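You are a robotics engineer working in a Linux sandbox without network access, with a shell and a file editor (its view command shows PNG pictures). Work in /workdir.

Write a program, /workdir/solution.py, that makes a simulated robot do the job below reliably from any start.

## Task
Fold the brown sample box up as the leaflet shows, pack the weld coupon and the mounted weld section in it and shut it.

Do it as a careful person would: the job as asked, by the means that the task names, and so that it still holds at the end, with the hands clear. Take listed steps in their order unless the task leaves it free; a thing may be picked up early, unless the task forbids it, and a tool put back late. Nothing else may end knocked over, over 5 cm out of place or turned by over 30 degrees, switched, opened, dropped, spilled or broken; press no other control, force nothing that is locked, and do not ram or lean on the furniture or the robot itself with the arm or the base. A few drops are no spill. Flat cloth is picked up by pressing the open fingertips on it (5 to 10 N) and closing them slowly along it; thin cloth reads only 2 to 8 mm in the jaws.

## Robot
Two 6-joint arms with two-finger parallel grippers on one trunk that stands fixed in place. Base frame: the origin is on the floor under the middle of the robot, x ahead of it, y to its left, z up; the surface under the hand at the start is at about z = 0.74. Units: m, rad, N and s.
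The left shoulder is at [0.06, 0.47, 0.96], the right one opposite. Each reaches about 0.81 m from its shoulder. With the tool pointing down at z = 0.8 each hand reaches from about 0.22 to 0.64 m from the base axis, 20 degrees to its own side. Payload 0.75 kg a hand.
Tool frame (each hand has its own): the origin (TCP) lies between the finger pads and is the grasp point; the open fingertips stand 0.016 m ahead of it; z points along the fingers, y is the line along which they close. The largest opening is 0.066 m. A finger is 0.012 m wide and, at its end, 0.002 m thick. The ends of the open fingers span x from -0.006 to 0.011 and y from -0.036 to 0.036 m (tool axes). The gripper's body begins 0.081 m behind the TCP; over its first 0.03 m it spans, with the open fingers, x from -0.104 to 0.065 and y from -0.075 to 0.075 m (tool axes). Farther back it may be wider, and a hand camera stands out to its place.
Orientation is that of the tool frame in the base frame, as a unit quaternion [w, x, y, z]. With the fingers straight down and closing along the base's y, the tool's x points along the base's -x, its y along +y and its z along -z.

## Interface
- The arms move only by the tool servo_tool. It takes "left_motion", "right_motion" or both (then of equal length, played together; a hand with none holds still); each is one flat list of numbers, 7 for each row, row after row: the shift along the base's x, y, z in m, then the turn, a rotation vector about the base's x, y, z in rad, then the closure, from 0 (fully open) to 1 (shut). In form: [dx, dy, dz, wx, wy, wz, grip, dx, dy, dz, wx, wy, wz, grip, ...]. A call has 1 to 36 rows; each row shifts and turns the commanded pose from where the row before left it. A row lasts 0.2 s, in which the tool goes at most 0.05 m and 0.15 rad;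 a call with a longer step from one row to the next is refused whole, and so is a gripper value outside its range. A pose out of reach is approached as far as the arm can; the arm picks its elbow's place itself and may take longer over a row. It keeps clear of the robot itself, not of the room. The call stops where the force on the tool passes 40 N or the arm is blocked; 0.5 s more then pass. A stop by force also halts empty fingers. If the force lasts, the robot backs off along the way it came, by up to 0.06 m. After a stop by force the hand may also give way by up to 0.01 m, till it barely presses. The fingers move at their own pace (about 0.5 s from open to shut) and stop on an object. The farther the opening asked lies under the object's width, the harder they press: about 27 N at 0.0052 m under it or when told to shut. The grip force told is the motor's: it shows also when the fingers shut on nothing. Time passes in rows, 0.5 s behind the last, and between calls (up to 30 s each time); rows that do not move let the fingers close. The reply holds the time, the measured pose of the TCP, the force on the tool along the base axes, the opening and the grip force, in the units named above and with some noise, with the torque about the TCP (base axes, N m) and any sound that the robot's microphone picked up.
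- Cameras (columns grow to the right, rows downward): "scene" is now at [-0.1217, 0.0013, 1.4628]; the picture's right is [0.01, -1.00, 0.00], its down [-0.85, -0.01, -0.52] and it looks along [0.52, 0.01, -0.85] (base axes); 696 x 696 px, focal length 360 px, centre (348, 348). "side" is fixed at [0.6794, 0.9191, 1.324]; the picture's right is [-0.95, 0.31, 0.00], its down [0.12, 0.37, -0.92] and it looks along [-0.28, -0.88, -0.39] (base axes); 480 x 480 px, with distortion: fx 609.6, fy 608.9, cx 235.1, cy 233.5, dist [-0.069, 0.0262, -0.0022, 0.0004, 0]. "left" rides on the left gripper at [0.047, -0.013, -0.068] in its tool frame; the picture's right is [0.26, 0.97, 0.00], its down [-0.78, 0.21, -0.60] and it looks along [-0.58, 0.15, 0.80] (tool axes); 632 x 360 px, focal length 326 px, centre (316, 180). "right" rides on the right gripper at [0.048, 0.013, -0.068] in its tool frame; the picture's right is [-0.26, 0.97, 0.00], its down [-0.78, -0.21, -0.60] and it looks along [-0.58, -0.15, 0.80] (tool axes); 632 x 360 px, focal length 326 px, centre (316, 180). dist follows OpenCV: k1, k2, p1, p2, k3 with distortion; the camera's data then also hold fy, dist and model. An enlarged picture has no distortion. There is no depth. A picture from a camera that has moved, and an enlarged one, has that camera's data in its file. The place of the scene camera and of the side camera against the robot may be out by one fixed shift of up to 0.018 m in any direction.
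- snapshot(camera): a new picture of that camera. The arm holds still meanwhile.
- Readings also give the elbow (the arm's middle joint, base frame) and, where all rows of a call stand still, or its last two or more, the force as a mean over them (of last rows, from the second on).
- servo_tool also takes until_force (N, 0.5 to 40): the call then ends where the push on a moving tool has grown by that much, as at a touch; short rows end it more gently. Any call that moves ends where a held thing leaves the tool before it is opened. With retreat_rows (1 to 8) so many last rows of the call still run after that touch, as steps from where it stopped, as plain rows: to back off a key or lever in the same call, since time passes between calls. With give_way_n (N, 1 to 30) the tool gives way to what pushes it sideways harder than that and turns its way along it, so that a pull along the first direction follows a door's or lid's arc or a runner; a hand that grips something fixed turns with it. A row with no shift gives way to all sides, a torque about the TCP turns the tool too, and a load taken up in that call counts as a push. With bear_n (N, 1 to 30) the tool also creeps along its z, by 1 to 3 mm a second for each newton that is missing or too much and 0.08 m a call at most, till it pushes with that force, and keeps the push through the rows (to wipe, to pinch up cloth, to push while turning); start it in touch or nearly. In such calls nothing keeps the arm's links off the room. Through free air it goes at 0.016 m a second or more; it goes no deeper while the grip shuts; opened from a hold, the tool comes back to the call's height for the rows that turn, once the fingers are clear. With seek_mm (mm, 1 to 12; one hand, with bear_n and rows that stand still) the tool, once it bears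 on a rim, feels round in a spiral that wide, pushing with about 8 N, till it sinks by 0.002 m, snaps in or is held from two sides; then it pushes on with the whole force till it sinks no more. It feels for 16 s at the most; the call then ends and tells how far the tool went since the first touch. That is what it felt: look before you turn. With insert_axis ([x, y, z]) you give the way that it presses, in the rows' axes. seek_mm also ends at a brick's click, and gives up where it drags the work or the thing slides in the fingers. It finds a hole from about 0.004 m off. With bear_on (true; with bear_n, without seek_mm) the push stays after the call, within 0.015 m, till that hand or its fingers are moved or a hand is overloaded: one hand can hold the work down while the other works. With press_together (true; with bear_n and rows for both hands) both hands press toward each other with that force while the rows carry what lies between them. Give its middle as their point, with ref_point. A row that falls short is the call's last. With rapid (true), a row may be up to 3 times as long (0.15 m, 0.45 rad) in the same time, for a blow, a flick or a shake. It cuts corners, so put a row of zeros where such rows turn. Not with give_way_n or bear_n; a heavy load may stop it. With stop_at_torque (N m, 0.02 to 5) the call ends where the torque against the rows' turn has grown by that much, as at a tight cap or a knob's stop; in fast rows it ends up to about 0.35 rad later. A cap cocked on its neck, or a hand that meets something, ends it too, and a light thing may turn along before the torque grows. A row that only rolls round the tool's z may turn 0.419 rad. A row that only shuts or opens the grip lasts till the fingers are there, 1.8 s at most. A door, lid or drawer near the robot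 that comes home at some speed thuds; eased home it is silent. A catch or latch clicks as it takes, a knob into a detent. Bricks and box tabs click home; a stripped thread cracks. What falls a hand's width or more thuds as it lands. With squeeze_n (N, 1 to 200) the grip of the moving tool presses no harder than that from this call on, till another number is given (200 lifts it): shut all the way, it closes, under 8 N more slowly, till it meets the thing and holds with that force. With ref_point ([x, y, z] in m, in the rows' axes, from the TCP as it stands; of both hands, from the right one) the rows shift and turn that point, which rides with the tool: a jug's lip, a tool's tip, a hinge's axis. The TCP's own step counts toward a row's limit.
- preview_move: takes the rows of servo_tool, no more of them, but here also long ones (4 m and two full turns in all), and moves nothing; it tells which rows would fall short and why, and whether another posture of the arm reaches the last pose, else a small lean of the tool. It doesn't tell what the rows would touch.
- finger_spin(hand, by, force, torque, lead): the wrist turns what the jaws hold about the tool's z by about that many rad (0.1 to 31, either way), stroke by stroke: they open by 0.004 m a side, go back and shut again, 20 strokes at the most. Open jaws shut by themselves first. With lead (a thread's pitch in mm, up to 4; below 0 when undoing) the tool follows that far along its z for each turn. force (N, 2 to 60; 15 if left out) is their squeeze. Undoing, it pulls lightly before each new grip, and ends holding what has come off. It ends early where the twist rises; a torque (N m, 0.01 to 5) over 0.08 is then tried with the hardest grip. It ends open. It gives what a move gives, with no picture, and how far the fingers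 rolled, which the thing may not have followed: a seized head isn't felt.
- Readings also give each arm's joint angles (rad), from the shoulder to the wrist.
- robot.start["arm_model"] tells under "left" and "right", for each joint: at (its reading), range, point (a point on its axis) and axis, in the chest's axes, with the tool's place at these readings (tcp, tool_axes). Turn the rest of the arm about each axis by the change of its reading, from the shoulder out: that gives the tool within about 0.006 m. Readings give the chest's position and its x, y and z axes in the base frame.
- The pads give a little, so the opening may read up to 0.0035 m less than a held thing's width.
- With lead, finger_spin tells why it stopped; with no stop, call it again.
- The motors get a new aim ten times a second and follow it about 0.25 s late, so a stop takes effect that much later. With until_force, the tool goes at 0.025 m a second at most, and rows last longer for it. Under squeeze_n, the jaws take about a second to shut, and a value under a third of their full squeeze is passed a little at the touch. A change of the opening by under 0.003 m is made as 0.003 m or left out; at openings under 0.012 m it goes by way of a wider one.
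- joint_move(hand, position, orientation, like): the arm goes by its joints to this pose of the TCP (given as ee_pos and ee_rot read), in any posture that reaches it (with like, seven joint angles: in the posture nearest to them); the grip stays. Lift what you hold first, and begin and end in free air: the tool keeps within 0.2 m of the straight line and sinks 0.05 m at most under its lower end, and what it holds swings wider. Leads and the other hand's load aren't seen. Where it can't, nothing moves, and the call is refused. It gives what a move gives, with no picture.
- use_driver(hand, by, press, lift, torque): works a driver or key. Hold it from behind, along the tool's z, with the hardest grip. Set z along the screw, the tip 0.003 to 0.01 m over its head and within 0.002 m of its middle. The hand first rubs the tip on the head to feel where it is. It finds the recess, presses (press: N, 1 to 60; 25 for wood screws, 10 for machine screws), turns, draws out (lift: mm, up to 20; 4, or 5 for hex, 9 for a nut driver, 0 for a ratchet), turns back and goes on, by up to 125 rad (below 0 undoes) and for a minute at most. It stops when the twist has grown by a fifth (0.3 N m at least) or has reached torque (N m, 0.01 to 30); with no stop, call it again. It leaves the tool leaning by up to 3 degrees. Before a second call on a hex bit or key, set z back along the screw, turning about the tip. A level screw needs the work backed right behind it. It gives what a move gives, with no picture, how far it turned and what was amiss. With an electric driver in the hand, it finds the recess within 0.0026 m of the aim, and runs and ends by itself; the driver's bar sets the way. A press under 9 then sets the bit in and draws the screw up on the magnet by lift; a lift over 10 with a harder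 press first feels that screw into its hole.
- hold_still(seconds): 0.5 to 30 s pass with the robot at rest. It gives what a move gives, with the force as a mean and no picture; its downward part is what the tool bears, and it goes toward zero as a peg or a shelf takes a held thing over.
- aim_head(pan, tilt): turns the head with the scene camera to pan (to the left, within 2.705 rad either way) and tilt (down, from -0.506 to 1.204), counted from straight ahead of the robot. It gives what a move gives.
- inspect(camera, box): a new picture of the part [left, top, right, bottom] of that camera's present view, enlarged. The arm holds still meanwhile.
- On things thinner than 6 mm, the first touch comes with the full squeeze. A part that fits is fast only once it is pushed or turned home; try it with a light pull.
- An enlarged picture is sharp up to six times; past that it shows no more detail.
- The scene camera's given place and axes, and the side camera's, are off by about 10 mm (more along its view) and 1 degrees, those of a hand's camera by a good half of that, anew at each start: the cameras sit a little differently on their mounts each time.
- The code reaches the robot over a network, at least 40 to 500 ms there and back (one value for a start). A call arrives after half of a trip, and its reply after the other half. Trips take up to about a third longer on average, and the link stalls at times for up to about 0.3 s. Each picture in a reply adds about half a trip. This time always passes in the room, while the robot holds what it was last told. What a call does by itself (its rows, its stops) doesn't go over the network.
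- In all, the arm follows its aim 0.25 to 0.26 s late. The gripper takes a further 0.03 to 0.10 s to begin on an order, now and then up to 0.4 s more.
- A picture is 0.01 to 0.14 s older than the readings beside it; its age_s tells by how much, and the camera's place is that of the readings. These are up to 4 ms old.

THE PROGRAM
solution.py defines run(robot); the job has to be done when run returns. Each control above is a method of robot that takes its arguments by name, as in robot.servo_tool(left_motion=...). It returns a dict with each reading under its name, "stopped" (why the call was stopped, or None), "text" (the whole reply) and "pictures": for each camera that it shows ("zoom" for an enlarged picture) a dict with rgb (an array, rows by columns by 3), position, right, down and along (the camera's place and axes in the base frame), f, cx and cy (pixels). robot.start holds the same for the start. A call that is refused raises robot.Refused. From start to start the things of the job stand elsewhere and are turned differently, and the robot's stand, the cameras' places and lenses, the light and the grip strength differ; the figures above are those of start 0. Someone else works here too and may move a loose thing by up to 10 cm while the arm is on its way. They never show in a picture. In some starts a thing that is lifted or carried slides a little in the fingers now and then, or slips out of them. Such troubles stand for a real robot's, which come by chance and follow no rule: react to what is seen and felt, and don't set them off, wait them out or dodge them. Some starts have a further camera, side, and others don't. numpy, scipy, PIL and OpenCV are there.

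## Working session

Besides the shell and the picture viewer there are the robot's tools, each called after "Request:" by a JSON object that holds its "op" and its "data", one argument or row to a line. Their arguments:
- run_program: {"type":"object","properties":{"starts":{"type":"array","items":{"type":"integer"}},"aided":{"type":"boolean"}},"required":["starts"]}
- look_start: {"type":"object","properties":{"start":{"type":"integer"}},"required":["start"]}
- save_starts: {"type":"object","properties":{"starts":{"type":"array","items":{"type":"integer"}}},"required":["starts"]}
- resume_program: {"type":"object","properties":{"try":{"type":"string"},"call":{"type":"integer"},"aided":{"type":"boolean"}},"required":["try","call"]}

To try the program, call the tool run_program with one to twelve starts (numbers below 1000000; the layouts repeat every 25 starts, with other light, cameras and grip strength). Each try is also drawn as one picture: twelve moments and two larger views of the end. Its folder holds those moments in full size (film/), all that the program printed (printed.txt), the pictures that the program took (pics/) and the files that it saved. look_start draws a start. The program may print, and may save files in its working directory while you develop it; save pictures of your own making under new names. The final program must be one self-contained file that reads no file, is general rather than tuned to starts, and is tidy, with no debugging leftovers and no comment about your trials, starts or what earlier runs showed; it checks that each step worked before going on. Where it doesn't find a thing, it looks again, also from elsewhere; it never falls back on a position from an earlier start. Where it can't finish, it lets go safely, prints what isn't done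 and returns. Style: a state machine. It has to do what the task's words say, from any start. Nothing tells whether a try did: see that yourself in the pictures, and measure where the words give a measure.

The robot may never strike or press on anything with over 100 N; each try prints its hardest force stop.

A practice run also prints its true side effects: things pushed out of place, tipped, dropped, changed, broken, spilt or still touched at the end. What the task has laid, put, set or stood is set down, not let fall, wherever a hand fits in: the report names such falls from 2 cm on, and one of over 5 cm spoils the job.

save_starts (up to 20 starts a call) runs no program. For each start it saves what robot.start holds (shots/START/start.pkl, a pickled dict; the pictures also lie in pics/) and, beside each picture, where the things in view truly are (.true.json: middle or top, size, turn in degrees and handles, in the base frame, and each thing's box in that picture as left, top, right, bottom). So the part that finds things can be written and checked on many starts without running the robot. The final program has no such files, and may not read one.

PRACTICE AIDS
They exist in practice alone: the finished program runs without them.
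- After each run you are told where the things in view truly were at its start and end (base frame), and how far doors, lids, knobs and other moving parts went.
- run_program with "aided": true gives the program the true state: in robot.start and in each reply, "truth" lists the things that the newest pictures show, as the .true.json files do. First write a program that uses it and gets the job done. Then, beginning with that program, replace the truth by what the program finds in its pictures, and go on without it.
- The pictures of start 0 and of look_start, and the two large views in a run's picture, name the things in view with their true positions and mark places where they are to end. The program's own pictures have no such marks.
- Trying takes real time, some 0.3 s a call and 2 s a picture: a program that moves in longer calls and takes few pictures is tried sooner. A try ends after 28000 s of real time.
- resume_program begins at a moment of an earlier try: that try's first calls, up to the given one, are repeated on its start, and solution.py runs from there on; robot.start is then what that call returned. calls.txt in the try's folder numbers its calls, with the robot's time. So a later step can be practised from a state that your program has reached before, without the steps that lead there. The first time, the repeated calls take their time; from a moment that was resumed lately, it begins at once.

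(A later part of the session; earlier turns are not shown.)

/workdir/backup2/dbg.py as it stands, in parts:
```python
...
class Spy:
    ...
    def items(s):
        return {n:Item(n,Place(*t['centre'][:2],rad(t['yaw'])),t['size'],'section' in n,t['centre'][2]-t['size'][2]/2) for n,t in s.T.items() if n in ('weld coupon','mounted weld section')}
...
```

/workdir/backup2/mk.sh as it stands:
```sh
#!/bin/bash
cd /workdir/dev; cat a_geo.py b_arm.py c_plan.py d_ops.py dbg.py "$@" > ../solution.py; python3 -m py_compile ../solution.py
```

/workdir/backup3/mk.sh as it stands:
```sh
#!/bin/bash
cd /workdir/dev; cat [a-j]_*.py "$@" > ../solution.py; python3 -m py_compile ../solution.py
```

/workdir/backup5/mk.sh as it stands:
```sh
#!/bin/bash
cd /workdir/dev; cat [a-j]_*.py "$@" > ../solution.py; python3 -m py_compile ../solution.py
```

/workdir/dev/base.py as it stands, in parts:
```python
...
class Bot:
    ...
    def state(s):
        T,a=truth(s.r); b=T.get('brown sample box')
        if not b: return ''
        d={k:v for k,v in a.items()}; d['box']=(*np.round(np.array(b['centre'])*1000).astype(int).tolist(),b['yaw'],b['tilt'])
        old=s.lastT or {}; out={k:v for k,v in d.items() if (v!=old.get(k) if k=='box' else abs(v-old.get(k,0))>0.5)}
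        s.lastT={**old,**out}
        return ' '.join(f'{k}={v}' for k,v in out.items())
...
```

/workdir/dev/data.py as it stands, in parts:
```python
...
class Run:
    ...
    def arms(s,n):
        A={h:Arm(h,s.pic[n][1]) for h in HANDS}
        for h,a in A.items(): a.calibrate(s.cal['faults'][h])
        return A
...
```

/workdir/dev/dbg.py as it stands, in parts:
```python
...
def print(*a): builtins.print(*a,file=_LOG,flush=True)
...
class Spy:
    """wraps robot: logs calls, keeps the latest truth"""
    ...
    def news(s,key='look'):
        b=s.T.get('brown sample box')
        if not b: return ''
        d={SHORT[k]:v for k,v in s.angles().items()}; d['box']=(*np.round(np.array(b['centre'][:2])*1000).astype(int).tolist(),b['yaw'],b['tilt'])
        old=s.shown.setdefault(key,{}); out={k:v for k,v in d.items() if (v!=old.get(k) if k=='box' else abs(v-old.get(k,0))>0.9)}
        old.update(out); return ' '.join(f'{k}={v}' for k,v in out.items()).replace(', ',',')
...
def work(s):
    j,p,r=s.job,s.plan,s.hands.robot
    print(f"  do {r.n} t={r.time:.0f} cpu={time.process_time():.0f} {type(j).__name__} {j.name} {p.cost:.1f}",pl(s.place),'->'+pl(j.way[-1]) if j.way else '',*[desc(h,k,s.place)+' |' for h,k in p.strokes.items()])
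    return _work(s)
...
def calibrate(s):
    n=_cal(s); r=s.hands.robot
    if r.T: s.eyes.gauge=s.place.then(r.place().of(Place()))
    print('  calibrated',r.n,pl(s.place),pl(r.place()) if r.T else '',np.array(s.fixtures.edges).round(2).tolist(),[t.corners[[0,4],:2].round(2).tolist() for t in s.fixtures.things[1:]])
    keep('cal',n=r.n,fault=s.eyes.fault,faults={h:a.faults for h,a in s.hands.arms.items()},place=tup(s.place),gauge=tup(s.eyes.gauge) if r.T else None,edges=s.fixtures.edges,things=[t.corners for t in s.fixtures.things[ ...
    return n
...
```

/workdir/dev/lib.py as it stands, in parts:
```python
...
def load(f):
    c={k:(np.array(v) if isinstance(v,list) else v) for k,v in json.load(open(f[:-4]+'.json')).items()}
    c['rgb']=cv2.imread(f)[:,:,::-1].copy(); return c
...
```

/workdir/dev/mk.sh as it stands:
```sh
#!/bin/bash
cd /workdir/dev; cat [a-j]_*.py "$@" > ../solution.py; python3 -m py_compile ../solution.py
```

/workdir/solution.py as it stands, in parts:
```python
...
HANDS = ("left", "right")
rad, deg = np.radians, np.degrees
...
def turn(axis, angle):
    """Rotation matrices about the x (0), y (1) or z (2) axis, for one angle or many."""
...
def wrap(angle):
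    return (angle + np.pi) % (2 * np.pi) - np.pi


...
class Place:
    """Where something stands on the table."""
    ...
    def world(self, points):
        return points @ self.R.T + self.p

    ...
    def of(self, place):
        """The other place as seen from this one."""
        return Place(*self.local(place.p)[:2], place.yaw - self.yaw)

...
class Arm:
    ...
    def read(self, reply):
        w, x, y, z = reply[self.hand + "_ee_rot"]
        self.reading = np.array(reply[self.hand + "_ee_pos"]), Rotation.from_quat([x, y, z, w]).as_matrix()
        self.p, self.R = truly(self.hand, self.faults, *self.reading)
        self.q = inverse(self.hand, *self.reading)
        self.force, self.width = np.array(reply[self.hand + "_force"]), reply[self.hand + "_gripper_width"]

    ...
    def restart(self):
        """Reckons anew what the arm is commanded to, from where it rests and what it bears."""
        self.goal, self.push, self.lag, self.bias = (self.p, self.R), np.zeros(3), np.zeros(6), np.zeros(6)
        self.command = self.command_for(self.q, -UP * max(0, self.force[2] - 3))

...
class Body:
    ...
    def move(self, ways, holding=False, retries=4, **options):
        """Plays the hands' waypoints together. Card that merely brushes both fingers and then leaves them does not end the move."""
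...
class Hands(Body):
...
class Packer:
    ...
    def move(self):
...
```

```bash
cd /workdir/dev; cat b_arm.py; grep -rn "insert_axis" --include=*.py . | head
```

```text
# ---------------------------------------------------------------- driving the soft arms

STIFFNESS = np.array([65.0, 250.0, 200.0, 60.0, 100.0, 8.0])
SAG = np.array([0.0, 2.07, 1.8, 10.5, 3.5, 0.0]) * 1e-3
STICTION = np.array([1.5, 4.7, 6.3, 2.5, 2.4, 1.9]) * 1e-3
LOAD_STICTION = np.array([0.0, 0.96, 0.0, 0.0, 0.0, 0.0]) * 1e-3


def weight_torque(hand, q):
    _, R, axes, places = forward(hand, q)
    elbow, wrist = places[2], places[3]
    links = ((0.3 * SHOULDER[hand] + 0.7 * elbow, 0.9, 2), ((elbow + wrist) / 2, 1.2, 3), (wrist + R[:, 2] * 0.09, 0.9, 6))
    return sum(np.sum(axes * np.cross(centre - places, -UP * 9.81 * mass), 1) * (np.arange(6) < joints)
               for centre, mass, joints in links)


def joint_steps(corners):
    return np.vstack([np.linspace(a, b, int(np.abs((b - a) / [0.06, 0.07, 0.1, 0.13, 0.13, 0.13]).max()) + 2)[1:]
                      for a, b in zip(corners, corners[1:])])


def truly(hand, faults, p, R):
    """Where the tool is when it reads this pose. The faults are those of the joints, the shoulder's place and lean, and the tool's."""
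    q = inverse(hand, p, R)
    (p0, R0), (p1, R1) = forward(hand, q)[:2], forward(hand, q + faults[:6])[:2]
    lean, R = rot([*faults[9:11], 0]), R1 @ R0.T @ R
    return SHOULDER[hand] + faults[6:9] + lean @ (p + p1 - p0 + R @ faults[11:14] - SHOULDER[hand]), lean @ R @ rot(faults[14:])


def as_read(hand, faults, p, R):
    read = p, R
    for _ in range(3):
        there, turned = truly(hand, faults, *read)
        read = read[0] + p - there, R @ turned.T @ read[1]
    return read


class Trouble(Exception):
    """A move that cannot be made, or did not go as it should."""


class Arm:
    """One arm. Goals are for a point on the tool, in the work's frame; the command leads them by what friction and load take."""

    def __init__(self, hand, reply):
        self.hand, self.point, self.work, self.faults = hand, TIP, Place(), np.zeros(17)
        self.read(reply)
        self.grip = float(np.clip(1 - self.width / OPENING, 0, 1))
        self.restart()

    def read(self, reply):
        w, x, y, z = reply[self.hand + "_ee_rot"]
        self.reading = np.array(reply[self.hand + "_ee_pos"]), Rotation.from_quat([x, y, z, w]).as_matrix()
        self.p, self.R = truly(self.hand, self.faults, *self.reading)
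        self.q = inverse(self.hand, *self.reading)
        self.force, self.width = np.array(reply[self.hand + "_force"]), reply[self.hand + "_gripper_width"]

    def calibrate(self, faults):
        self.goal = truly(self.hand, faults, *as_read(self.hand, self.faults, *self.goal))
        self.faults = faults
        self.p, self.R = truly(self.hand, faults, *self.reading)

    def restart(self):
        """Reckons anew what the arm is commanded to, from where it rests and what it bears."""
        self.goal, self.push, self.lag, self.bias = (self.p, self.R), np.zeros(3), np.zeros(6), np.zeros(6)
        self.command = self.command_for(self.q, -UP * max(0, self.force[2] - 3))

    def command_for(self, q, push):
        p, R = as_read(self.hand, self.faults, *self.goal)
        weight = weight_torque(self.hand, q)
        lead = ((STICTION + LOAD_STICTION * abs(weight)) * self.lag - SAG * weight
                + jacobian(self.hand, q, p + R @ self.point)[:3].T @ push / STIFFNESS)
        lead = self.bias + jacobian(self.hand, q, p) @ lead
        return p + lead[:3], rot(lead[3:]) @ R

    @property
    def tip(self):
        return self.work.local(self.p + self.R @ self.point)

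    @property
    def aim(self):
        return self.work.local(self.goal[0] + self.goal[1] @ self.point)

    @property
    def error(self):
        return self.tip - self.aim

    @property
    def holds_item(self):
        return self.grip > 0.9 and self.width > 0.015

    def register(self):
        """In free air, takes what is left of the error as a mistake about the pose that the robot was commanded to."""
        self.command = (self.command[0] + self.p - self.goal[0], self.command[1] @ self.goal[1].T @ self.R)
        self.goal = (self.p, self.R)

    def anchor(self, mask=np.eye(3)):
        """Takes the place where the tool has been stopped as its goal."""
        self.goal = (self.goal[0] + self.work.R @ mask @ self.error, self.goal[1])

    def correct(self, gain=0.9, mask=np.eye(3)):
        twist = rotvec(self.goal[1] @ self.R.T) * gain
        self.bias = self.bias + np.r_[-gain * self.work.R @ mask @ self.error - np.cross(twist, self.R @ self.point), twist]

    def joint_way(self, goals, grip):
        """Waypoints that carry the arm through these joint angles, along straight lines in joint space."""
        poses = [forward(self.hand, q)[:2] for q in joint_steps([inverse(self.hand, *self.goal), *goals])]
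        return [dict(to=self.work.local(p + R @ self.point), R=self.work.R.T @ R, grip=grip, step=0.05)
                for p, R in poses]

    def rows(self, way):
        """Rows for a list of waypoints (to, R, grip, push, and step or rows to pace them), each with its waypoint's number and the state after it."""
        rows = []
        q = inverse(self.hand, *self.goal)
        for number, w in enumerate(way):
            R, push, grip = self.goal[1], self.push, self.grip
            start = self.goal[0] + R @ self.point
            shift = self.work.R @ (w["to"] - self.aim) if "to" in w else np.zeros(3)
            swing = rotvec(self.work.R @ w["R"] @ R.T) if "R" in w else np.zeros(3)
            n = int(max(w.get("rows", 1), np.ceil(np.linalg.norm(shift) / w.get("step", 0.04) - 1e-6),
                        np.ceil(np.linalg.norm(swing) / 0.13 - 1e-6)))
            for k in np.arange(1, n + 1) / n:
                tip, Rk = start + shift * k, rot(swing * k) @ R
                self.goal = (tip - Rk @ self.point, Rk)
                self.push = push + (w.get("push", push) - push) * k
                self.grip = grip + (w.get("grip", grip) - grip) * k
                before, q = q, inverse(self.hand, *self.goal)
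                self.lag = np.clip(self.lag + (q - before) / 0.003, -1, 1)
                if "heading" in w:
                    motion = np.linalg.pinv(jacobian(self.hand, q, tip), 0.01) @ np.r_[self.work.R @ w["heading"], 0, 0, 0]
                    self.lag = np.clip(motion * 2, -1, 1)
                command = self.command_for(q, self.work.R @ self.push)
                d, r = command[0] - self.command[0], rotvec(command[1] @ self.command[1].T)
                parts = int(max(1, np.ceil(np.linalg.norm(d) / 0.0495), np.ceil(np.linalg.norm(r) / 0.149)))
                self.command = command
                rows += [([*d / parts, *r / parts, np.clip(self.grip, 0, 1)], number, (self.goal, self.push, self.grip))] * parts
        return rows


class Body:
    """Both arms, and the calls that move them."""

    def __init__(self, robot):
        self.robot = robot
        self.arms = {hand: Arm(hand, robot.start) for hand in HANDS}
        self.sounds = ""

    def move(self, ways, holding=False, retries=4, **options):
        """Plays the hands' waypoints together. Card that merely brushes both fingers and then leaves them does not end the move."""
        rows = {hand: self.arms[hand].rows(way) for hand, way in ways.items()}
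        count = max(map(len, rows.values())) + 1
        for r in rows.values():
            r += [([0.0] * 6 + r[-1][0][6:], *r[-1][1:])] * (count - len(r))
        for first in range(0, count, 36):
            reply = self.robot.servo_tool(**{hand + "_motion": [float(x) for row in r[first:first + 36] for x in row[0]]
                                             for hand, r in rows.items()}, **options)
            self.update(reply, ways)
            if not reply["stopped"]:
                continue
            row, rest = re.search(r"row (\d+).*the held thing left", reply["stopped"]), {}
            for hand, arm in self.arms.items():
                last, bias = dict(to=arm.aim, R=arm.work.R.T @ arm.goal[1], grip=arm.grip, push=arm.push), arm.bias
                arm.restart()
                if row and retries and not holding:
                    arm.bias, rest[hand] = bias, [last]
                    if hand in ways:
                        _, number, (arm.goal, arm.push, arm.grip) = rows[hand][min(first + int(row[1]), count) - 1]
                        rest[hand] = ways[hand][number:] + [last]
            if not rest:
                raise Trouble(reply["stopped"])
            return self.move(rest, holding, retries - 1, **options)

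    def update(self, reply, hands=()):
        for arm in self.arms.values():
            arm.read(reply)
        self.sounds += reply["text"]

    def settle(self, *hands, within=0.001, tries=3):
        for _ in range(tries):
            astray = [hand for hand in hands if np.linalg.norm(self.arms[hand].error) > within]
            if not astray:
                return
            for hand in astray:
                self.arms[hand].correct()
            self.move({hand: [{}] for hand in astray})

    def wait(self, seconds):
        self.update(self.robot.hold_still(seconds=seconds))
```

```bash
cd /workdir/runs; grep -l "force on the tool passed" */out.txt | tail -40; grep -h "force on the tool passed" 05[5-9]*/out.txt 06*/out.txt | grep -v "^[0-9]" | cut -c1-90; ls 062_start133; sed -n 100,110p 062_start133/calls.txt | cut -c1-400
```

```text
015_start10/out.txt
029_start10/out.txt
032_start10/out.txt
038_start10/out.txt
048_start14/out.txt
048_start2/out.txt
048_start7/out.txt
052_start2/out.txt
053_start17/out.txt
053_start22/out.txt
056_start0/out.txt
056_start11/out.txt
056_start9/out.txt
059_start100/out.txt
059_start102/out.txt
059_start105/out.txt
059_start115/out.txt
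062_start132/out.txt
062_start133/out.txt
inner wall: stopped in row 4 (left hand): the force on the tool passed its limit at 40 N (
inner wall: stopped in row 3 (left hand): the force on the tool passed its limit at 44 N (
inner wall: stopped in row 4 (left hand): the force on the tool passed its limit at 40 N (
inner wall: stopped in row 4 (left hand): the force on the tool passed its limit at 43 N (
inner wall: stopped in row 4 (left hand): the force on the tool passed its limit at 40 N (
work: stopped in row 4 (left hand): the force on the tool passed its limit at 40 N (the re
weld coupon: stopped in row 2 (left hand): the force on the tool passed its limit at 48 N 
inner wall: stopped in row 3 (left hand): the force on the tool passed its limit at 40 N (
weld coupon: stopped in row 2 (left hand): the force on the tool passed its limit at 40 N 
inner wall: stopped in row 3 (right hand): the force on the tool passed its limit at 40 N 
right wing: stopped in row 5 (left hand): the force on the tool passed its limit at 40 N (
move the box: stopped in row 19 (left hand): the force on the tool passed its limit at 40 
move the box: stopped in row 10 (left hand): the force on the tool passed its limit at 40 
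calls.txt
film
film.png
log.pkl
out.txt
pics
printed.txt
solution.py
state.pkl
100 201.2 s servo_tool
101 202.4 s servo_tool
102 203.4 s servo_tool
103 204.5 s servo_tool
104 205.5 s servo_tool
105 207.4 s servo_tool
106 209.9 s servo_tool
107 211.4 s servo_tool
108 213.1 s servo_tool
109 214.5 s servo_tool
110 221.8 s servo_tool
```

```bash
cd /workdir/dev; cat dbg.py; python3 -c "
import pickle
L=pickle.load(open('../runs/062_start133/log.pkl','rb'))
print(type(L),len(L))
for e in L[103:107]:
    print(type(e), [ (k, str(v)[:150]) for k,v in e.items()] if isinstance(e,dict) else [str(x)[:300] for x in e])
"
```

```text
import builtins, pickle, time
_LOG=open('out.txt','w')
def print(*a): builtins.print(*a,file=_LOG,flush=True)
np.set_printoptions(precision=3,suppress=True,linewidth=200)
TN={'lid flap':'flap','right lid wing':'right wing','left lid wing':'left wing'}
SHORT={'right side':'Rs','left side':'Ls','right front ear':'Rfe','left front ear':'Lfe','right back ear':'Rbe','left back ear':'Lbe','front wall':'fw','wall top':'wt','inner wall':'iw','back wall':'bw','lid':'lid','right wing':'Rw','left wing':'Lw','flap':'fl'}
class Spy:
    """wraps robot: logs calls, keeps the latest truth"""
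    def __init__(s,robot):
        s.r=robot; s.start=robot.start; s.Refused=robot.Refused; s.T={}; s.n=0; s.shown={}; s.tag=''; s.quiet=False; s.ref=None; s._sc=None; s.note('start',{},robot.start)
    def note(s,name,k,r):
        for t in r.get('truth',[]): s.T[t['name']]=t
        s.time=r.get('time_s',getattr(s,'time',0) if 'time' in vars(s) else 0)
        d={a:b for a,b in r.items() if a!='pictures'}; d['call']=name; d['tag']=s.tag
        d['pics']={c:{a:b for a,b in p.items() if a!='rgb'} for c,p in r.get('pictures',{}).items()}
        with open('log.pkl','ab') as f: pickle.dump(d,f)
        s.last=r
    def __getattr__(s,name):
        def call(**k):
            r=getattr(s.r,name)(**k); s.n+=1; s.note(name,k,r); return r
        return call
    def angles(s): return {TN.get(n[17:],n[17:]):t['now'] for n,t in s.T.items() if 'now' in t}
    def place(s):
        b=s.T['brown sample box']; P=Place(*b['centre'][:2],rad(b['yaw'])); A=[[0,0,0]]; B=[b['centre']]
        for k in ('right side','left side','front wall','back wall'):
            t=s.T.get('brown sample box '+k)
            if t and np.linalg.norm((P.world(PANELS[k].hinge)-t['pivot'])[:2])<0.0025: A.append(PANELS[k].hinge); B.append(t['pivot'])
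        f=least_squares(lambda x:np.r_[(Place(*x).world(np.array(A))-B)[:,:2].ravel(),0.05*(x[2]-P.yaw)],[*P.p[:2],P.yaw]).x
        return Place(*f)
    def news(s,key='look'):
        b=s.T.get('brown sample box')
        if not b: return ''
        d={SHORT[k]:v for k,v in s.angles().items()}; d['box']=(*np.round(np.array(b['centre'][:2])*1000).astype(int).tolist(),b['yaw'],b['tilt'])
        old=s.shown.setdefault(key,{}); out={k:v for k,v in d.items() if (v!=old.get(k) if k=='box' else abs(v-old.get(k,0))>0.9)}
        old.update(out); return ' '.join(f'{k}={v}' for k,v in out.items()).replace(', ',',')
def _ints(v): return '['+' '.join(str(int(round(x))) for x in v)+']'
_update=Body.update
def _logged(self,reply,hands=()):
    _update(self,reply,hands); s=self.robot
    if not isinstance(s,Spy): return
    extra=[l for l in reply['text'].split('\n') if not l.startswith(('left_','right_','left joints','right joints','chest','head','time_s','stops so far'))]
    import inspect
    fr=[f.function for f in inspect.stack(0)[2:5] if f.function not in ('move','run','<module>')]
    print(s.n,'/'.join(fr[:1]),' | '.join(f"{h[0]}{_ints((A.tip-UP*TABLE)*1000)} e{_ints(A.error*1000)} F{_ints(A.force@A.work.R)}"+(f' w{A.width*1000:.0f}' if 0.002<A.width<0.064 else '') for h in hands for A in [self.arms[h]]),s.news('step'),' '.join(extra)[:160])
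Body.update=_logged
def desc(hand,k,place):
    z=k.R[:,2]; return f"{hand[0]} dir{deg(np.arctan2(z[1],z[0])):.0f} tilt{deg(np.arccos(-z[2])):.0f} q{_ints(deg(inverse(hand,place.world(k.tcps[0]),place.R@k.R)))}"
def pl(P): return f"({P.p[0]*1000:.0f},{P.p[1]*1000:.0f},{deg(P.yaw)%360:.0f})"
import os
if os.environ.get('FAKE'): Hands.meet_edge=lambda s,*a: None
def keep(what,**k):
    with open('state.pkl','ab') as f: pickle.dump(dict(what=what,**k),f)
def tup(P): return (*P.p[:2],P.yaw)
_work=Packer.work
def work(s):
    j,p,r=s.job,s.plan,s.hands.robot
    print(f"  do {r.n} t={r.time:.0f} cpu={time.process_time():.0f} {type(j).__name__} {j.name} {p.cost:.1f}",pl(s.place),'->'+pl(j.way[-1]) if j.way else '',*[desc(h,k,s.place)+' |' for h,k in p.strokes.items()])
    return _work(s)
Packer.work=work
_cal=Packer.calibrate
def calibrate(s):
    n=_cal(s); r=s.hands.robot
    if r.T: s.eyes.gauge=s.place.then(r.place().of(Place()))
    print('  calibrated',r.n,pl(s.place),pl(r.place()) if r.T else '',np.array(s.fixtures.edges).round(2).tolist(),[t.corners[[0,4],:2].round(2).tolist() for t in s.fixtures.things[1:]])
    keep('cal',n=r.n,fault=s.eyes.fault,faults={h:a.faults for h,a in s.hands.arms.items()},place=tup(s.place),gauge=tup(s.eyes.gauge) if r.T else None,edges=s.fixtures.edges,things=[t.corners for t in s.fixtures.things[1:]],colours=vars(s.eyes.colours))
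    return n
Packer.calibrate=calibrate
_rows=Arm.rows
def rows(s,way):
    out=_rows(s,way); H=globals().get('_HANDS')
    if H:
        worst={}
        for _,_,((p,R),_,g) in out:
            P=hand_points(g)@R.T+p; F=forearm(s.hand,inverse(s.hand,p,R))
            for i,t in enumerate(H.room.things):
                k='platform' if i==0 else 'leaflet' if t.corners[:,2].max()>0.85 else 'item'
                worst[k]=min(worst.get(k,1),t.distance(P).min(),t.distance(F).min()-0.035)
            o=H.arms[other(s.hand)]
        bad={k:round(v*1000) for k,v in worst.items() if v<0.004}
        if bad:
            import inspect; print('  NEAR',s.hand,bad,[f.function for f in inspect.stack(0)[2:5]])
    return out
Arm.rows=rows
_wa=Hands.work_at
def work_at(s,*a):
    global _HANDS; _HANDS=s; _wa(s,*a)
Hands.work_at=work_at
def run(robot):
    Packer(Spy(robot)).run()
<class 'dict'> 27Traceback (most recent call last):
  File "<string>", line 5, in <module>
    for e in L[103:107]:
             ~^^^^^^^^^
KeyError: slice(103, 107, None)
```

```bash
cd /workdir/dev; cat mkres.py; cat > x_tmp.py <<'EOF'

import pickle as _p
def run(robot):
    s=Spy(robot); H=Hands(s)
    F=FAULTS
    for h,a in H.arms.items():
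        a.calibrate(np.array(F[h])); a.work=Place(0.393,-0.026,rad(201)); a.restart()
    a,b=np.array([0.393,-0.026,rad(201)]),np.array([0.473,-0.086,rad(151)])
    way=[Place(*(a+(b-a)*k)) for k in np.linspace(0,1,6)]
    OPT=dict(bear_n=5.0,insert_axis=[0,0,-1])
    R0={h:A.work.R.T@A.R for h,A in H.arms.items()}
    H.move({h:[dict(rows=5)] for h in HANDS},**OPT); print(s.last['text'])
    steps=[way[0].of(p) for p in way]
    pivot=np.mean([A.tip for A in H.arms.values()],0)
    ways={}
    for h in HANDS:
        tips=[st.world(pivot)+turn(2,1.3*wrap(st.yaw))@(H.arms[h].aim-pivot) for st in steps]
        ways[h]=[dict(to=to,R=st.R@R0[h],rows=4,push=4*(to-last)/(np.linalg.norm(to-last)+0.003)) for st,to,last in zip(steps[1:],tips[1:],tips)]+[dict(rows=3)]
    try: H.move(ways,**OPT)
    except Trouble as e: print(e)
    print(s.last['text'])
    s.snapshot(camera='scene'); print(s.news('x'))
EOF
python3 - <<'EOF'
import pickle
f=open('/workdir/runs/062_start133/state.pkl','rb')
while True:
    d=pickle.load(f)
    if d['what']=='cal': break
open('/workdir/dev/x_tmp.py','a').write('FAULTS='+repr({h:v.tolist() for h,v in d['faults'].items()})+'\n')
EOF
./mk.sh dbg.py x_tmp.py; python3 -c "import runpy,os; os.chdir('/tmp'); runpy.run_path('/workdir/solution.py')"
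```

```text
"""mkres.py RUN JOBS [python lines to run on packer s] -> x_resume.py"""
import sys,pickle,numpy as np
run,call,jobs=sys.argv[1],int(sys.argv[2]),int(sys.argv[3])
with open(f'/workdir/runs/{run}/state.pkl','rb') as f:
    c=pickle.load(f)
    while True:
        b=pickle.load(f)
        if b['what']=='box' and b['n']>call: break
def lit(v):
    if isinstance(v,dict): return '{'+','.join(f'{k!r}:{lit(x)}' for k,x in v.items())+'}'
    if isinstance(v,np.ndarray): return f'np.array({v.tolist()})'
    if isinstance(v,(list,tuple)): return '['+','.join(map(lit,v))+']'
    return repr(float(v)) if isinstance(v,np.floating) else repr(v)
open('/workdir/dev/x_resume.py','w').write(f'''
CAL={lit(c)}
_work2=Packer.work
def work(s):
    s.left-=1
    if s.left<0: return None
    return _work2(s)
Packer.work=work
def survey(s):
    c,e=CAL,s.eyes; s.left={jobs}; keep(**c)
    for h,a in s.hands.arms.items(): a.calibrate(c['faults'][h])
    e.wide=View(s.hands.robot.snapshot(camera='scene')['pictures']['scene']); e.fault=c['fault']; e.gauge=Place(*c['gauge'])
    e.colours=Colours.__new__(Colours); vars(e.colours).update(c['colours'])
    s.fixtures=Room(c['edges'],[Solid(t,1) for t in c['things']]); s.calibrated=True
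    r=s.hands.robot; r.T.update({lit(b['T'])}); s.place=e.gauge.then(r.place()); s.box=Box(r.angles())
    {'; '.join(sys.argv[4:])}
    return s.look
Packer.survey=survey
''')
```

Request:
{"op": "resume_program", "data": {
  "try": "062_start133",
  "call": 104,
  "aided": true
}}

```text
start 133: the program ran to its end; ended at 212 s after 3 calls; force stops 1, the hardest at 40 N; side effects: sample box back is still touched; picture: runs/063_start133/film.png
truly, at the start (base frame, m): brown sample box middle [0.403, -0.025, 0.741], turned -159.0 degrees; weld coupon middle [0.388, 0.246, 0.749], turned 166.0 degrees; brown sample box inside top [0.404, -0.027, 0.743], turned -159.0 degrees; mounted weld section middle [0.532, 0.207, 0.749], turned -122.0 degrees; brown sample box right side middle [0.295, -0.068, 0.741], turned to 0.0 degrees (shut 90.0, open 0.0); brown sample box right back ear middle [0.334, -0.166, 0.741], turned to 0.0 degrees (shut 90.0, open 0.0); brown sample box left front ear middle [0.471, 0.117, 0.741], turned to -0.0 degrees (shut 90.0, open 0.0); brown sample box inner wall middle [0.345, 0.124, 0.741], turned to 0.0 degrees (shut 90.0, open 0.0); brown sample box right front ear middle [0.256, 0.032, 0.741], turned to -0.0 degrees (shut 90.0, open 0.0); brown sample box back wall middle [0.442, -0.124, 0.741], turned to -0.0 degrees (shut 90.0, open 0.0); brown sample box wall top middle [0.354, 0.098, 0.741], turned to -0.0 degrees (shut 90.0, open 0.0); brown sample box front wall middle [0.364, 0.073, 0.741], turned to -0.0 degrees (shut 90.0, open 0.0); brown sample box right lid wing middle [0.381, -0.259, 0.741], turned to 0.0 degrees (shut 90.0, open 0.0); brown sample box lid middle [0.478, -0.218, 0.741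], turned to 0.0 degrees (shut 90.0, open 0.0); brown sample box left side middle [0.511, 0.017, 0.741], turned to 0.0 degrees (shut 90.0, open 0.0); brown sample box left back ear middle [0.549, -0.081, 0.741], turned to 0.0 degrees (shut 90.0, open 0.0)
truly, at the end (base frame, m): brown sample box middle [0.428, -0.046, 0.741], turned 178.0 degrees; weld coupon middle [0.388, 0.246, 0.749], turned 166.0 degrees; brown sample box inside top [0.428, -0.048, 0.743], turned 178.0 degrees; mounted weld section middle [0.532, 0.207, 0.749], turned -122.0 degrees; brown sample box back wall middle [0.423, -0.152, 0.741], turned to -0.0 degrees (shut 90.0, open 0.0); brown sample box left front ear middle [0.548, 0.056, 0.742], turned to 0.0 degrees (shut 90.0, open 0.0); brown sample box lid middle [0.42, -0.247, 0.771], turned to 22.4 degrees (shut 90.0, open 0.0); brown sample box left side middle [0.543, -0.051, 0.742], turned to 0.0 degrees (shut 90.0, open 0.0); brown sample box right back ear middle [0.308, -0.147, 0.742], turned to 0.2 degrees (shut 90.0, open 0.0); brown sample box left back ear middle [0.539, -0.156, 0.742], turned to 0.1 degrees (shut 90.0, open 0.0); brown sample box front wall middle [0.432, 0.06, 0.742], turned to 0.0 degrees (shut 90.0, open 0.0); brown sample box right lid wing middle [0.314, -0.245, 0.772], turned to 0.0 degrees (shut 90.0, open 0.0); brown sample box wall top middle [0.433, 0.087, 0.742], turned to -0.1 degrees (shut 90.0, open 0.0); brown sample box left lid wing middle [0.525, -0.254, 0.772], turned to 0.0 degrees (shut 90.0, open 0.0); brown sample box inner wall middle [0.435, 0.114, 0.742], turned to 0.1 degrees (shut 90.0, open 0.0); brown sample box right side middle [0.312, -0.041, 0.742], turned to 0.2 degrees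 (shut 90.0, open 0.0)
truly, parts that move: brown sample box right side turns from 90 (shut) to 0 (open) degrees: 0 at the start, 0 to 0.2 on the way, 0.2 at the end; brown sample box right back ear turns from 90 (shut) to 0 (open) degrees: 0 at the start, 0 to 0.2 on the way, 0.2 at the end; brown sample box left front ear turns from 90 (shut) to 0 (open) degrees: -0 at the start, -0 to -0 on the way, 0 at the end; brown sample box inner wall turns from 90 (shut) to 0 (open) degrees: 0 at the start, 0 to 0.1 on the way, 0.1 at the end; brown sample box right front ear turns from 90 (shut) to 0 (open) degrees: -0 at the start, -0 to -0 on the way, -0 at the end; brown sample box back wall turns from 90 (shut) to 0 (open) degrees: -0 at the start, -0.1 to -0 on the way, -0 at the end; brown sample box wall top turns from 90 (shut) to 0 (open) degrees: -0 at the start, -0.1 to -0 on the way, -0.1 at the end; brown sample box front wall turns from 90 (shut) to 0 (open) degrees: -0 at the start, -0 to -0 on the way, 0 at the end
```

```bash
cd /workdir/runs/063_start133; cat out.txt | cut -c1-400; ls pics film
```

```text
1 _run_code l[-64 -152 5] e[-3 3 0] F[3 -10 12] | r[-3 107 2] e[-3 1 0] F[6 4 7] lid=22.2 box=(405,-22,-159.0,0) 
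time_s: 207.4
left_ee_pos: [0.3926, 0.1279, 0.7571]
left_ee_rot: [0.094, 0.79, 0.509, 0.329]
left_force: [-6.5, 8.1, 11.8]
left_mean force: [-3.92, 5.26, 6.54]
left_moment: [0.0, 0.04, 0.05]
left_gripper_width: 0.0
left_grip_force: 19.0
left_joint angles: [1.066, 0.733, 0.0, 1.73, -1.031, 0.824, -0.145]
left_elbow: [0.1782, 0.256, 1.143]
right_ee_pos: [0.4373, -0.1096, 0.7595]
right_ee_rot: [-0.029, 0.978, -0.205, 0.024]
right_force: [-3.8, -5.5, 6.9]
right_mean force: [-4.19, -5.11, 5.91]
right_moment: [-0.14, 0.14, -0.02]
right_gripper_width: 0.0
right_grip_force: 18.8
right_joint angles: [0.764, 0.805, 0.0, 1.356, -0.009, 0.906, -1.958]
right_elbow: [0.2461, -0.292, 1.125]
left joints allow a turn about the tool's z of: [2.793, -3.142]
right joints allow a turn about the tool's z of: [4.887, -1.047]
chest position: [-0.0002, -0.0002, 0.96]
chest axes: [[1.0, 0.0, 0.0004], [0.0, 1.0, 0.0], [-0.0004, 0.0, 1.0]]
head pan, tilt: [0.0, 0.949]
2 _run_code l[-197 -1 2] e[27 -67 -3] F[-3 8 0] | r[30 128 2] e[-9 8 0] F[2 1 3] box=(428,-46,178.0,0) stopped in row 16 (left hand): the force on the tool passed its limit at 40 N (the readings are from after the stop); the commanded pose is now the measured one
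stopped in row 16 (left hand): the force on the tool passed its limit at 40 N (the readings are from after the stop); the commanded pose is now the measured one
time_s: 211.3
left_ee_pos: [0.5676, 0.0441, 0.755]
left_ee_rot: [0.182, 0.908, 0.232, 0.298]
left_force: [6.2, -6.5, 0.0]
left_moment: [0.03, 0.0, 0.08]
left_gripper_width: 0.0
left_grip_force: 18.8
left_joint angles: [0.791, 1.035, 0.0, 1.082, -0.731, 0.483, -1.286]
left_elbow: [0.2631, 0.265, 1.0618]
right_ee_pos: [0.4157, -0.1399, 0.7599]
right_ee_rot: [-0.046, 0.866, -0.498, 0.016]
right_force: [-1.9, -1.8, 3.0]
right_moment: [-0.01, -0.11, 0.01]
right_gripper_width: 0.0
right_grip_force: 18.4
right_joint angles: [0.75, 0.693, 0.0, 1.583, -0.007, 0.77, -1.346]
right_elbow: [0.2339, -0.308, 1.1528]
left joints allow a turn about the tool's z of: [1.745, -4.363]
right joints allow a turn about the tool's z of: [4.363, -1.571]
chest position: [-0.0, -0.0002, 0.96]
chest axes: [[1.0, 0.0, 0.0001], [0.0, 1.0, 0.0], [-0.0001, 0.0, 1.0]]
head pan, tilt: [0.0, 0.949]
stops so far: 1, the hardest at 40 N
stopped in row 16 (left hand): the force on the tool passed its limit at 40 N (the readings are from after the stop); the commanded pose is now the measured one
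lid=22.4 box=(428,-46,178.0,0)
film:
00_0s.png
01_14s.png
02_36s.png
03_52s.png
04_71s.png
05_95s.png
06_111s.png
07_136s.png
08_151s.png
09_169s.png
10_211s.png
11_212s.png

pics:
132_scene.json
132_scene.png
```

View /workdir/runs/063_start133/film/10_211s.png

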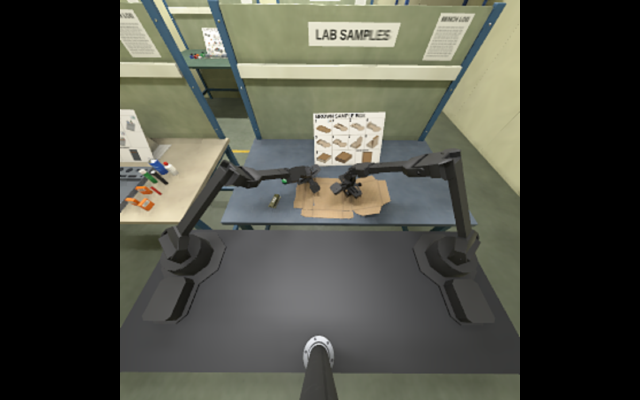

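```bash
cd /workdir/dev; python3 - <<'EOF'
s=open('x_tmp.py').read()
s=s.replace("OPT=dict(bear_n=5.0,insert_axis=[0,0,-1])","OPT=dict(bear_n=5.0)")
s=s.replace("; print(s.last['text'])\n    steps","\n    steps")
s=s.replace("""    try: H.move(ways,**OPT)
    except Trouble as e: print(e)
    print(s.last['text'])
""","""    try:
        for k in range(len(ways['left'])):
            H.move({h:[w[k]] for h,w in ways.items()},**OPT); print('   ',{h:(s.last[h+'_ee_pos'],s.last[h+'_force']) for h in HANDS}, s.last['time_s'])
    except Trouble as e: print(e)
""")
open('x_tmp.py','w').write(s)
EOF
./mk.sh dbg.py x_tmp.py; python3 -c "import runpy,os; os.chdir('/tmp'); runpy.run_path('/workdir/solution.py')"; grep -h "Drag move" ../runs/06[12]*/out.txt ../runs/059*/out.txt | grep -o "tilt[0-9]*" | sort | uniq -c
```

```text
    111 tilt0
     77 tilt20
     34 tilt38
```

Request:
{"op": "resume_program", "data": {
  "try": "062_start133",
  "call": 104,
  "aided": true
}}

```text
start 133: the program ran to its end; ended at 215 s after 6 calls; force stops 1, the hardest at 40 N; side effects: sample box back is still touched; picture: runs/064_start133/film.png
truly, at the start (base frame, m): brown sample box middle [0.403, -0.025, 0.741], turned -159.0 degrees; weld coupon middle [0.388, 0.246, 0.749], turned 166.0 degrees; brown sample box inside top [0.404, -0.027, 0.743], turned -159.0 degrees; mounted weld section middle [0.532, 0.207, 0.749], turned -122.0 degrees; brown sample box right side middle [0.295, -0.068, 0.741], turned to 0.0 degrees (shut 90.0, open 0.0); brown sample box right back ear middle [0.334, -0.166, 0.741], turned to 0.0 degrees (shut 90.0, open 0.0); brown sample box left front ear middle [0.471, 0.117, 0.741], turned to -0.0 degrees (shut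 90.0, open 0.0); brown sample box inner wall middle [0.345, 0.124, 0.741], turned to 0.0 degrees (shut 90.0, open 0.0); brown sample box right front ear middle [0.256, 0.032, 0.741], turned to -0.0 degrees (shut 90.0, open 0.0); brown sample box back wall middle [0.442, -0.124, 0.741], turned to -0.0 degrees (shut 90.0, open 0.0); brown sample box wall top middle [0.354, 0.098, 0.741], turned to -0.0 degrees (shut 90.0, open 0.0); brown sample box front wall middle [0.364, 0.073, 0.741], turned to -0.0 degrees (shut 90.0, open 0.0); brown sample box right lid wing middle [0.381, -0.259, 0.741], turned to 0.0 degrees (shut 90.0, open 0.0); brown sample box lid middle [0.478, -0.218, 0.741], turned to 0.0 degrees (shut 90.0, open 0.0); brown sample box left side middle [0.511, 0.017, 0.741], turned to 0.0 degrees (shut 90.0, open 0.0); brown sample box left back ear middle [0.549, -0.081, 0.741], turned to 0.0 degrees (shut 90.0, open 0.0)
truly, at the end (base frame, m): brown sample box middle [0.409, -0.043, 0.742], turned -173.0 degrees; weld coupon middle [0.388, 0.246, 0.749], turned 166.0 degrees; brown sample box inside top [0.409, -0.044, 0.743], turned -173.0 degrees; mounted weld section middle [0.532, 0.207, 0.749], turned -122.0 degrees; brown sample box back wall middle [0.422, -0.148, 0.741], turned to -0.0 degrees (shut 90.0, open 0.0); brown sample box left front ear middle [0.51, 0.079, 0.742], turned to 0.0 degrees (shut 90.0, open 0.0); brown sample box left side middle [0.524, -0.028, 0.742], turned to 0.0 degrees (shut 90.0, open 0.0); brown sample box lid middle [0.435, -0.242, 0.77], turned to 21.6 degrees (shut 90.0, open 0.0); brown sample box right back ear middle [0.308, -0.162, 0.742], turned to 0.1 degrees (shut 90.0, open 0.0); brown sample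 box left back ear middle [0.537, -0.132, 0.742], turned to 0.2 degrees (shut 90.0, open 0.0); brown sample box right lid wing middle [0.33, -0.258, 0.771], turned to 0.0 degrees (shut 90.0, open 0.0); brown sample box left lid wing middle [0.54, -0.231, 0.771], turned to 0.0 degrees (shut 90.0, open 0.0); brown sample box right side middle [0.294, -0.058, 0.742], turned to 0.2 degrees (shut 90.0, open 0.0); brown sample box lid flap middle [0.446, -0.33, 0.805], turned to 1.2 degrees (shut 90.0, open 0.0); brown sample box front wall middle [0.395, 0.062, 0.742], turned to 0.0 degrees (shut 90.0, open 0.0); brown sample box wall top middle [0.392, 0.089, 0.742], turned to -0.1 degrees (shut 90.0, open 0.0)
truly, parts that move: brown sample box right side turns from 90 (shut) to 0 (open) degrees: 0 at the start, 0 to 0.2 on the way, 0.2 at the end; brown sample box right back ear turns from 90 (shut) to 0 (open) degrees: 0 at the start, 0 to 0.1 on the way, 0.1 at the end; brown sample box left front ear turns from 90 (shut) to 0 (open) degrees: -0 at the start, -0 to -0 on the way, 0 at the end; brown sample box inner wall turns from 90 (shut) to 0 (open) degrees: 0 at the start, 0 to 0.2 on the way, 0.1 at the end; brown sample box right front ear turns from 90 (shut) to 0 (open) degrees: -0 at the start, -0 to -0 on the way, -0 at the end; brown sample box back wall turns from 90 (shut) to 0 (open) degrees: -0 at the start, -0.1 to -0 on the way, -0 at the end; brown sample box wall top turns from 90 (shut) to 0 (open) degrees: -0 at the start, -0.2 to -0 on the way, -0.1 at the end; brown sample box front wall turns from 90 (shut) to 0 (open) degrees: -0 at the start, -0 to -0 on the way, 0 at the end
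```

```bash
cd /workdir/runs/064_start133; cat out.txt | cut -c1-300
```

```text
1 _run_code l[-67 -151 5] e[-5 4 0] F[3 -8 9] | r[-3 107 2] e[-3 0 0] F[6 4 7] lid=22.2 box=(405,-21,-159.0,0) 
2 _run_code l[-113 -120 8] e[-8 3 3] F[1 -5 2] | r[6 117 2] e[-8 -1 0] F[-8 -4 6] box=(411,-31,-164.0,0) 
    {'left': ([0.4481, 0.1173, 0.7606], [-2.9, 3.8, 2.3]), 'right': ([0.4327, -0.1227, 0.7596], [6.3, 6.5, 6.5])} 209.2
3 _run_code l[-152 -76 5] e[-8 7 0] F[3 -6 5] | r[16 124 2] e[-10 -1 0] F[-9 -3 6] box=(414,-39,-169.0,0) 
    {'left': ([0.4992, 0.093, 0.7575], [-4.9, 4.8, 5.0]), 'right': ([0.4261, -0.132, 0.7596], [7.2, 6.4, 6.5])} 210.8
4 _run_code l[-184 -32 4] e[-7 6 -1] F[3 -5 2] | r[24 126 2] e[-10 -1 0] F[-8 -2 8] box=(413,-43,-172.0,0) 
    {'left': ([0.5449, 0.0664, 0.7574], [-5.0, 3.7, 2.0]), 'right': ([0.4197, -0.1366, 0.7596], [7.3, 4.6, 7.7])} 212.6
5 _run_code l[-207 15 2] e[-2 2 -3] F[-5 10 0] | r[29 125 2] e[-10 0 0] F[3 1 2] fl=1.2 box=(409,-43,-173.0,0) stopped in row 5 (left hand): the force on the tool passed its limit at 40 N (the readings are from after the stop); the commanded pose is now the measured one
stopped in row 5 (left hand): the force on the tool passed its limit at 40 N (the readings are from after the stop); the commanded pose is now the measured one
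lid=21.6 fl=1.2 box=(409,-43,-173.0,0)
```

```bash
cd /workdir/dev; ./mk.sh; cat > /tmp/unused.py <<'EOF'
import ast,re,sys,collections
src=open('/workdir/solution.py').read(); t=ast.parse(src)
names=collections.Counter(); 
for n in ast.walk(t):
    if isinstance(n,ast.Name) and isinstance(n.ctx,ast.Load): names[n.id]+=1
    if isinstance(n,ast.Attribute) and isinstance(n.ctx,ast.Load): names['.'+n.attr]+=1
for n in ast.walk(t):
    if isinstance(n,(ast.FunctionDef,ast.ClassDef)):
        if not names[n.name] and not names['.'+n.name] and not n.name.startswith('__'): print('unused def',n.name,n.lineno)
    if isinstance(n,ast.Name) and isinstance(n.ctx,ast.Store) and n.id!='_' and not names[n.id] and not names['.'+n.id]: print('unused name',n.id,n.lineno)
    if isinstance(n,ast.Attribute) and isinstance(n.ctx,ast.Store) and not names['.'+n.attr]: print('unused attr',n.attr,n.lineno)
    if isinstance(n,(ast.Import,ast.ImportFrom)):
        for a in n.names:
            if not names[(a.asname or a.name).split('.')[0]]: print('unused import',a.name)
for f in ast.walk(t):
    if isinstance(f,ast.FunctionDef):
        loads={n.id for n in ast.walk(f) if isinstance(n,ast.Name) and isinstance(n.ctx,ast.Load)}
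        st={n.id for n in ast.walk(f) if isinstance(n,ast.Name) and isinstance(n.ctx,ast.Store)}
        args={a.arg for a in f.args.args+f.args.kwonlyargs}
        u=(st-loads-{'_'}); ua=args-loads-{'self'}
        if u: print('local unused',f.name,f.lineno,u)
        if ua: print('  arg unused',f.name,f.lineno,ua)
L=src.split('\n'); print(len(L),'lines; longest',sorted(((len(l),i+1) for i,l in enumerate(L)),reverse=True)[:12]); print(sum(len(l)>140 for l in L), sum(len(l)>130 for l in L))
print([ (i+1,l) for i,l in enumerate(L) if '#' in l and not l.startswith('# ---')])
EOF
python3 /tmp/unused.py; head -60 ../solution.py
```

```text
  arg unused overhang 570 {'grip'}
  arg unused update 531 {'hands'}
  arg unused lines_up 752 {'eyes', 'plan'}
  arg unused moved 756 {'plan', 'place'}
  arg unused standing 1045 {'place', 'room'}
  arg unused perform 1106 {'holder'}
  arg unused perform 1317 {'holder'}
  arg unused perform 1516 {'holder'}
  arg unused moved 1567 {'plan'}
2594 lines; longest [(150, 470), (149, 2155), (145, 2119), (145, 1937), (144, 1459), (142, 2470), (142, 1267), (142, 1109), (141, 2435), (141, 1314), (140, 2588), (140, 818)]
10 52
[(1255, "    # The leading fingertip's y and z and the opening, in mm; the push inward and downward, in N."), (2362, "# The leaflet's folds. Those of a stage may come in any order: the crease, the least angle that will do, the job and its arguments.")]
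import re
from collections import Counter
from contextlib import suppress
from copy import copy
from functools import cached_property
from itertools import product

import cv2
import numpy as np
from scipy.optimize import least_squares
from scipy.sparse import coo_matrix
from scipy.sparse.csgraph import dijkstra
from scipy.spatial import ConvexHull, QhullError
from scipy.spatial.distance import cdist
from scipy.spatial.transform import Rotation

MM = 1e-3
TABLE = 0.74
UP = np.array([0.0, 0.0, 1.0])
HANDS = ("left", "right")
rad, deg = np.radians, np.degrees


# ---------------------------------------------------------------- geometry

def unit(v):
    v = np.asarray(v, float)
    return v / np.linalg.norm(v, axis=-1, keepdims=True)


def rot(v):
    return Rotation.from_rotvec(np.array(v, float)).as_matrix()


def rotvec(R):
    return Rotation.from_matrix(np.array(R)).as_rotvec()


def turn(axis, angle):
    """Rotation matrices about the x (0), y (1) or z (2) axis, for one angle or many."""
    c, s = np.cos(angle), np.sin(angle)
    i, j = (axis + 1) % 3, (axis + 2) % 3
    R = np.zeros(np.shape(angle) + (3, 3))
    R[..., axis, axis] = 1
    R[..., i, i], R[..., j, j], R[..., j, i], R[..., i, j] = c, c, s, -s
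    return R


def frame(z, y):
    """Tool orientation with the fingers along z, closing as nearly as may be along y."""
    z = unit(z)
    y = unit(y - z * np.sum(y * z, -1, keepdims=True))
    return np.stack([np.cross(y, z), y, z], -1)


def wrap(angle):
    return (angle + np.pi) % (2 * np.pi) - np.pi


def other(hand):
```

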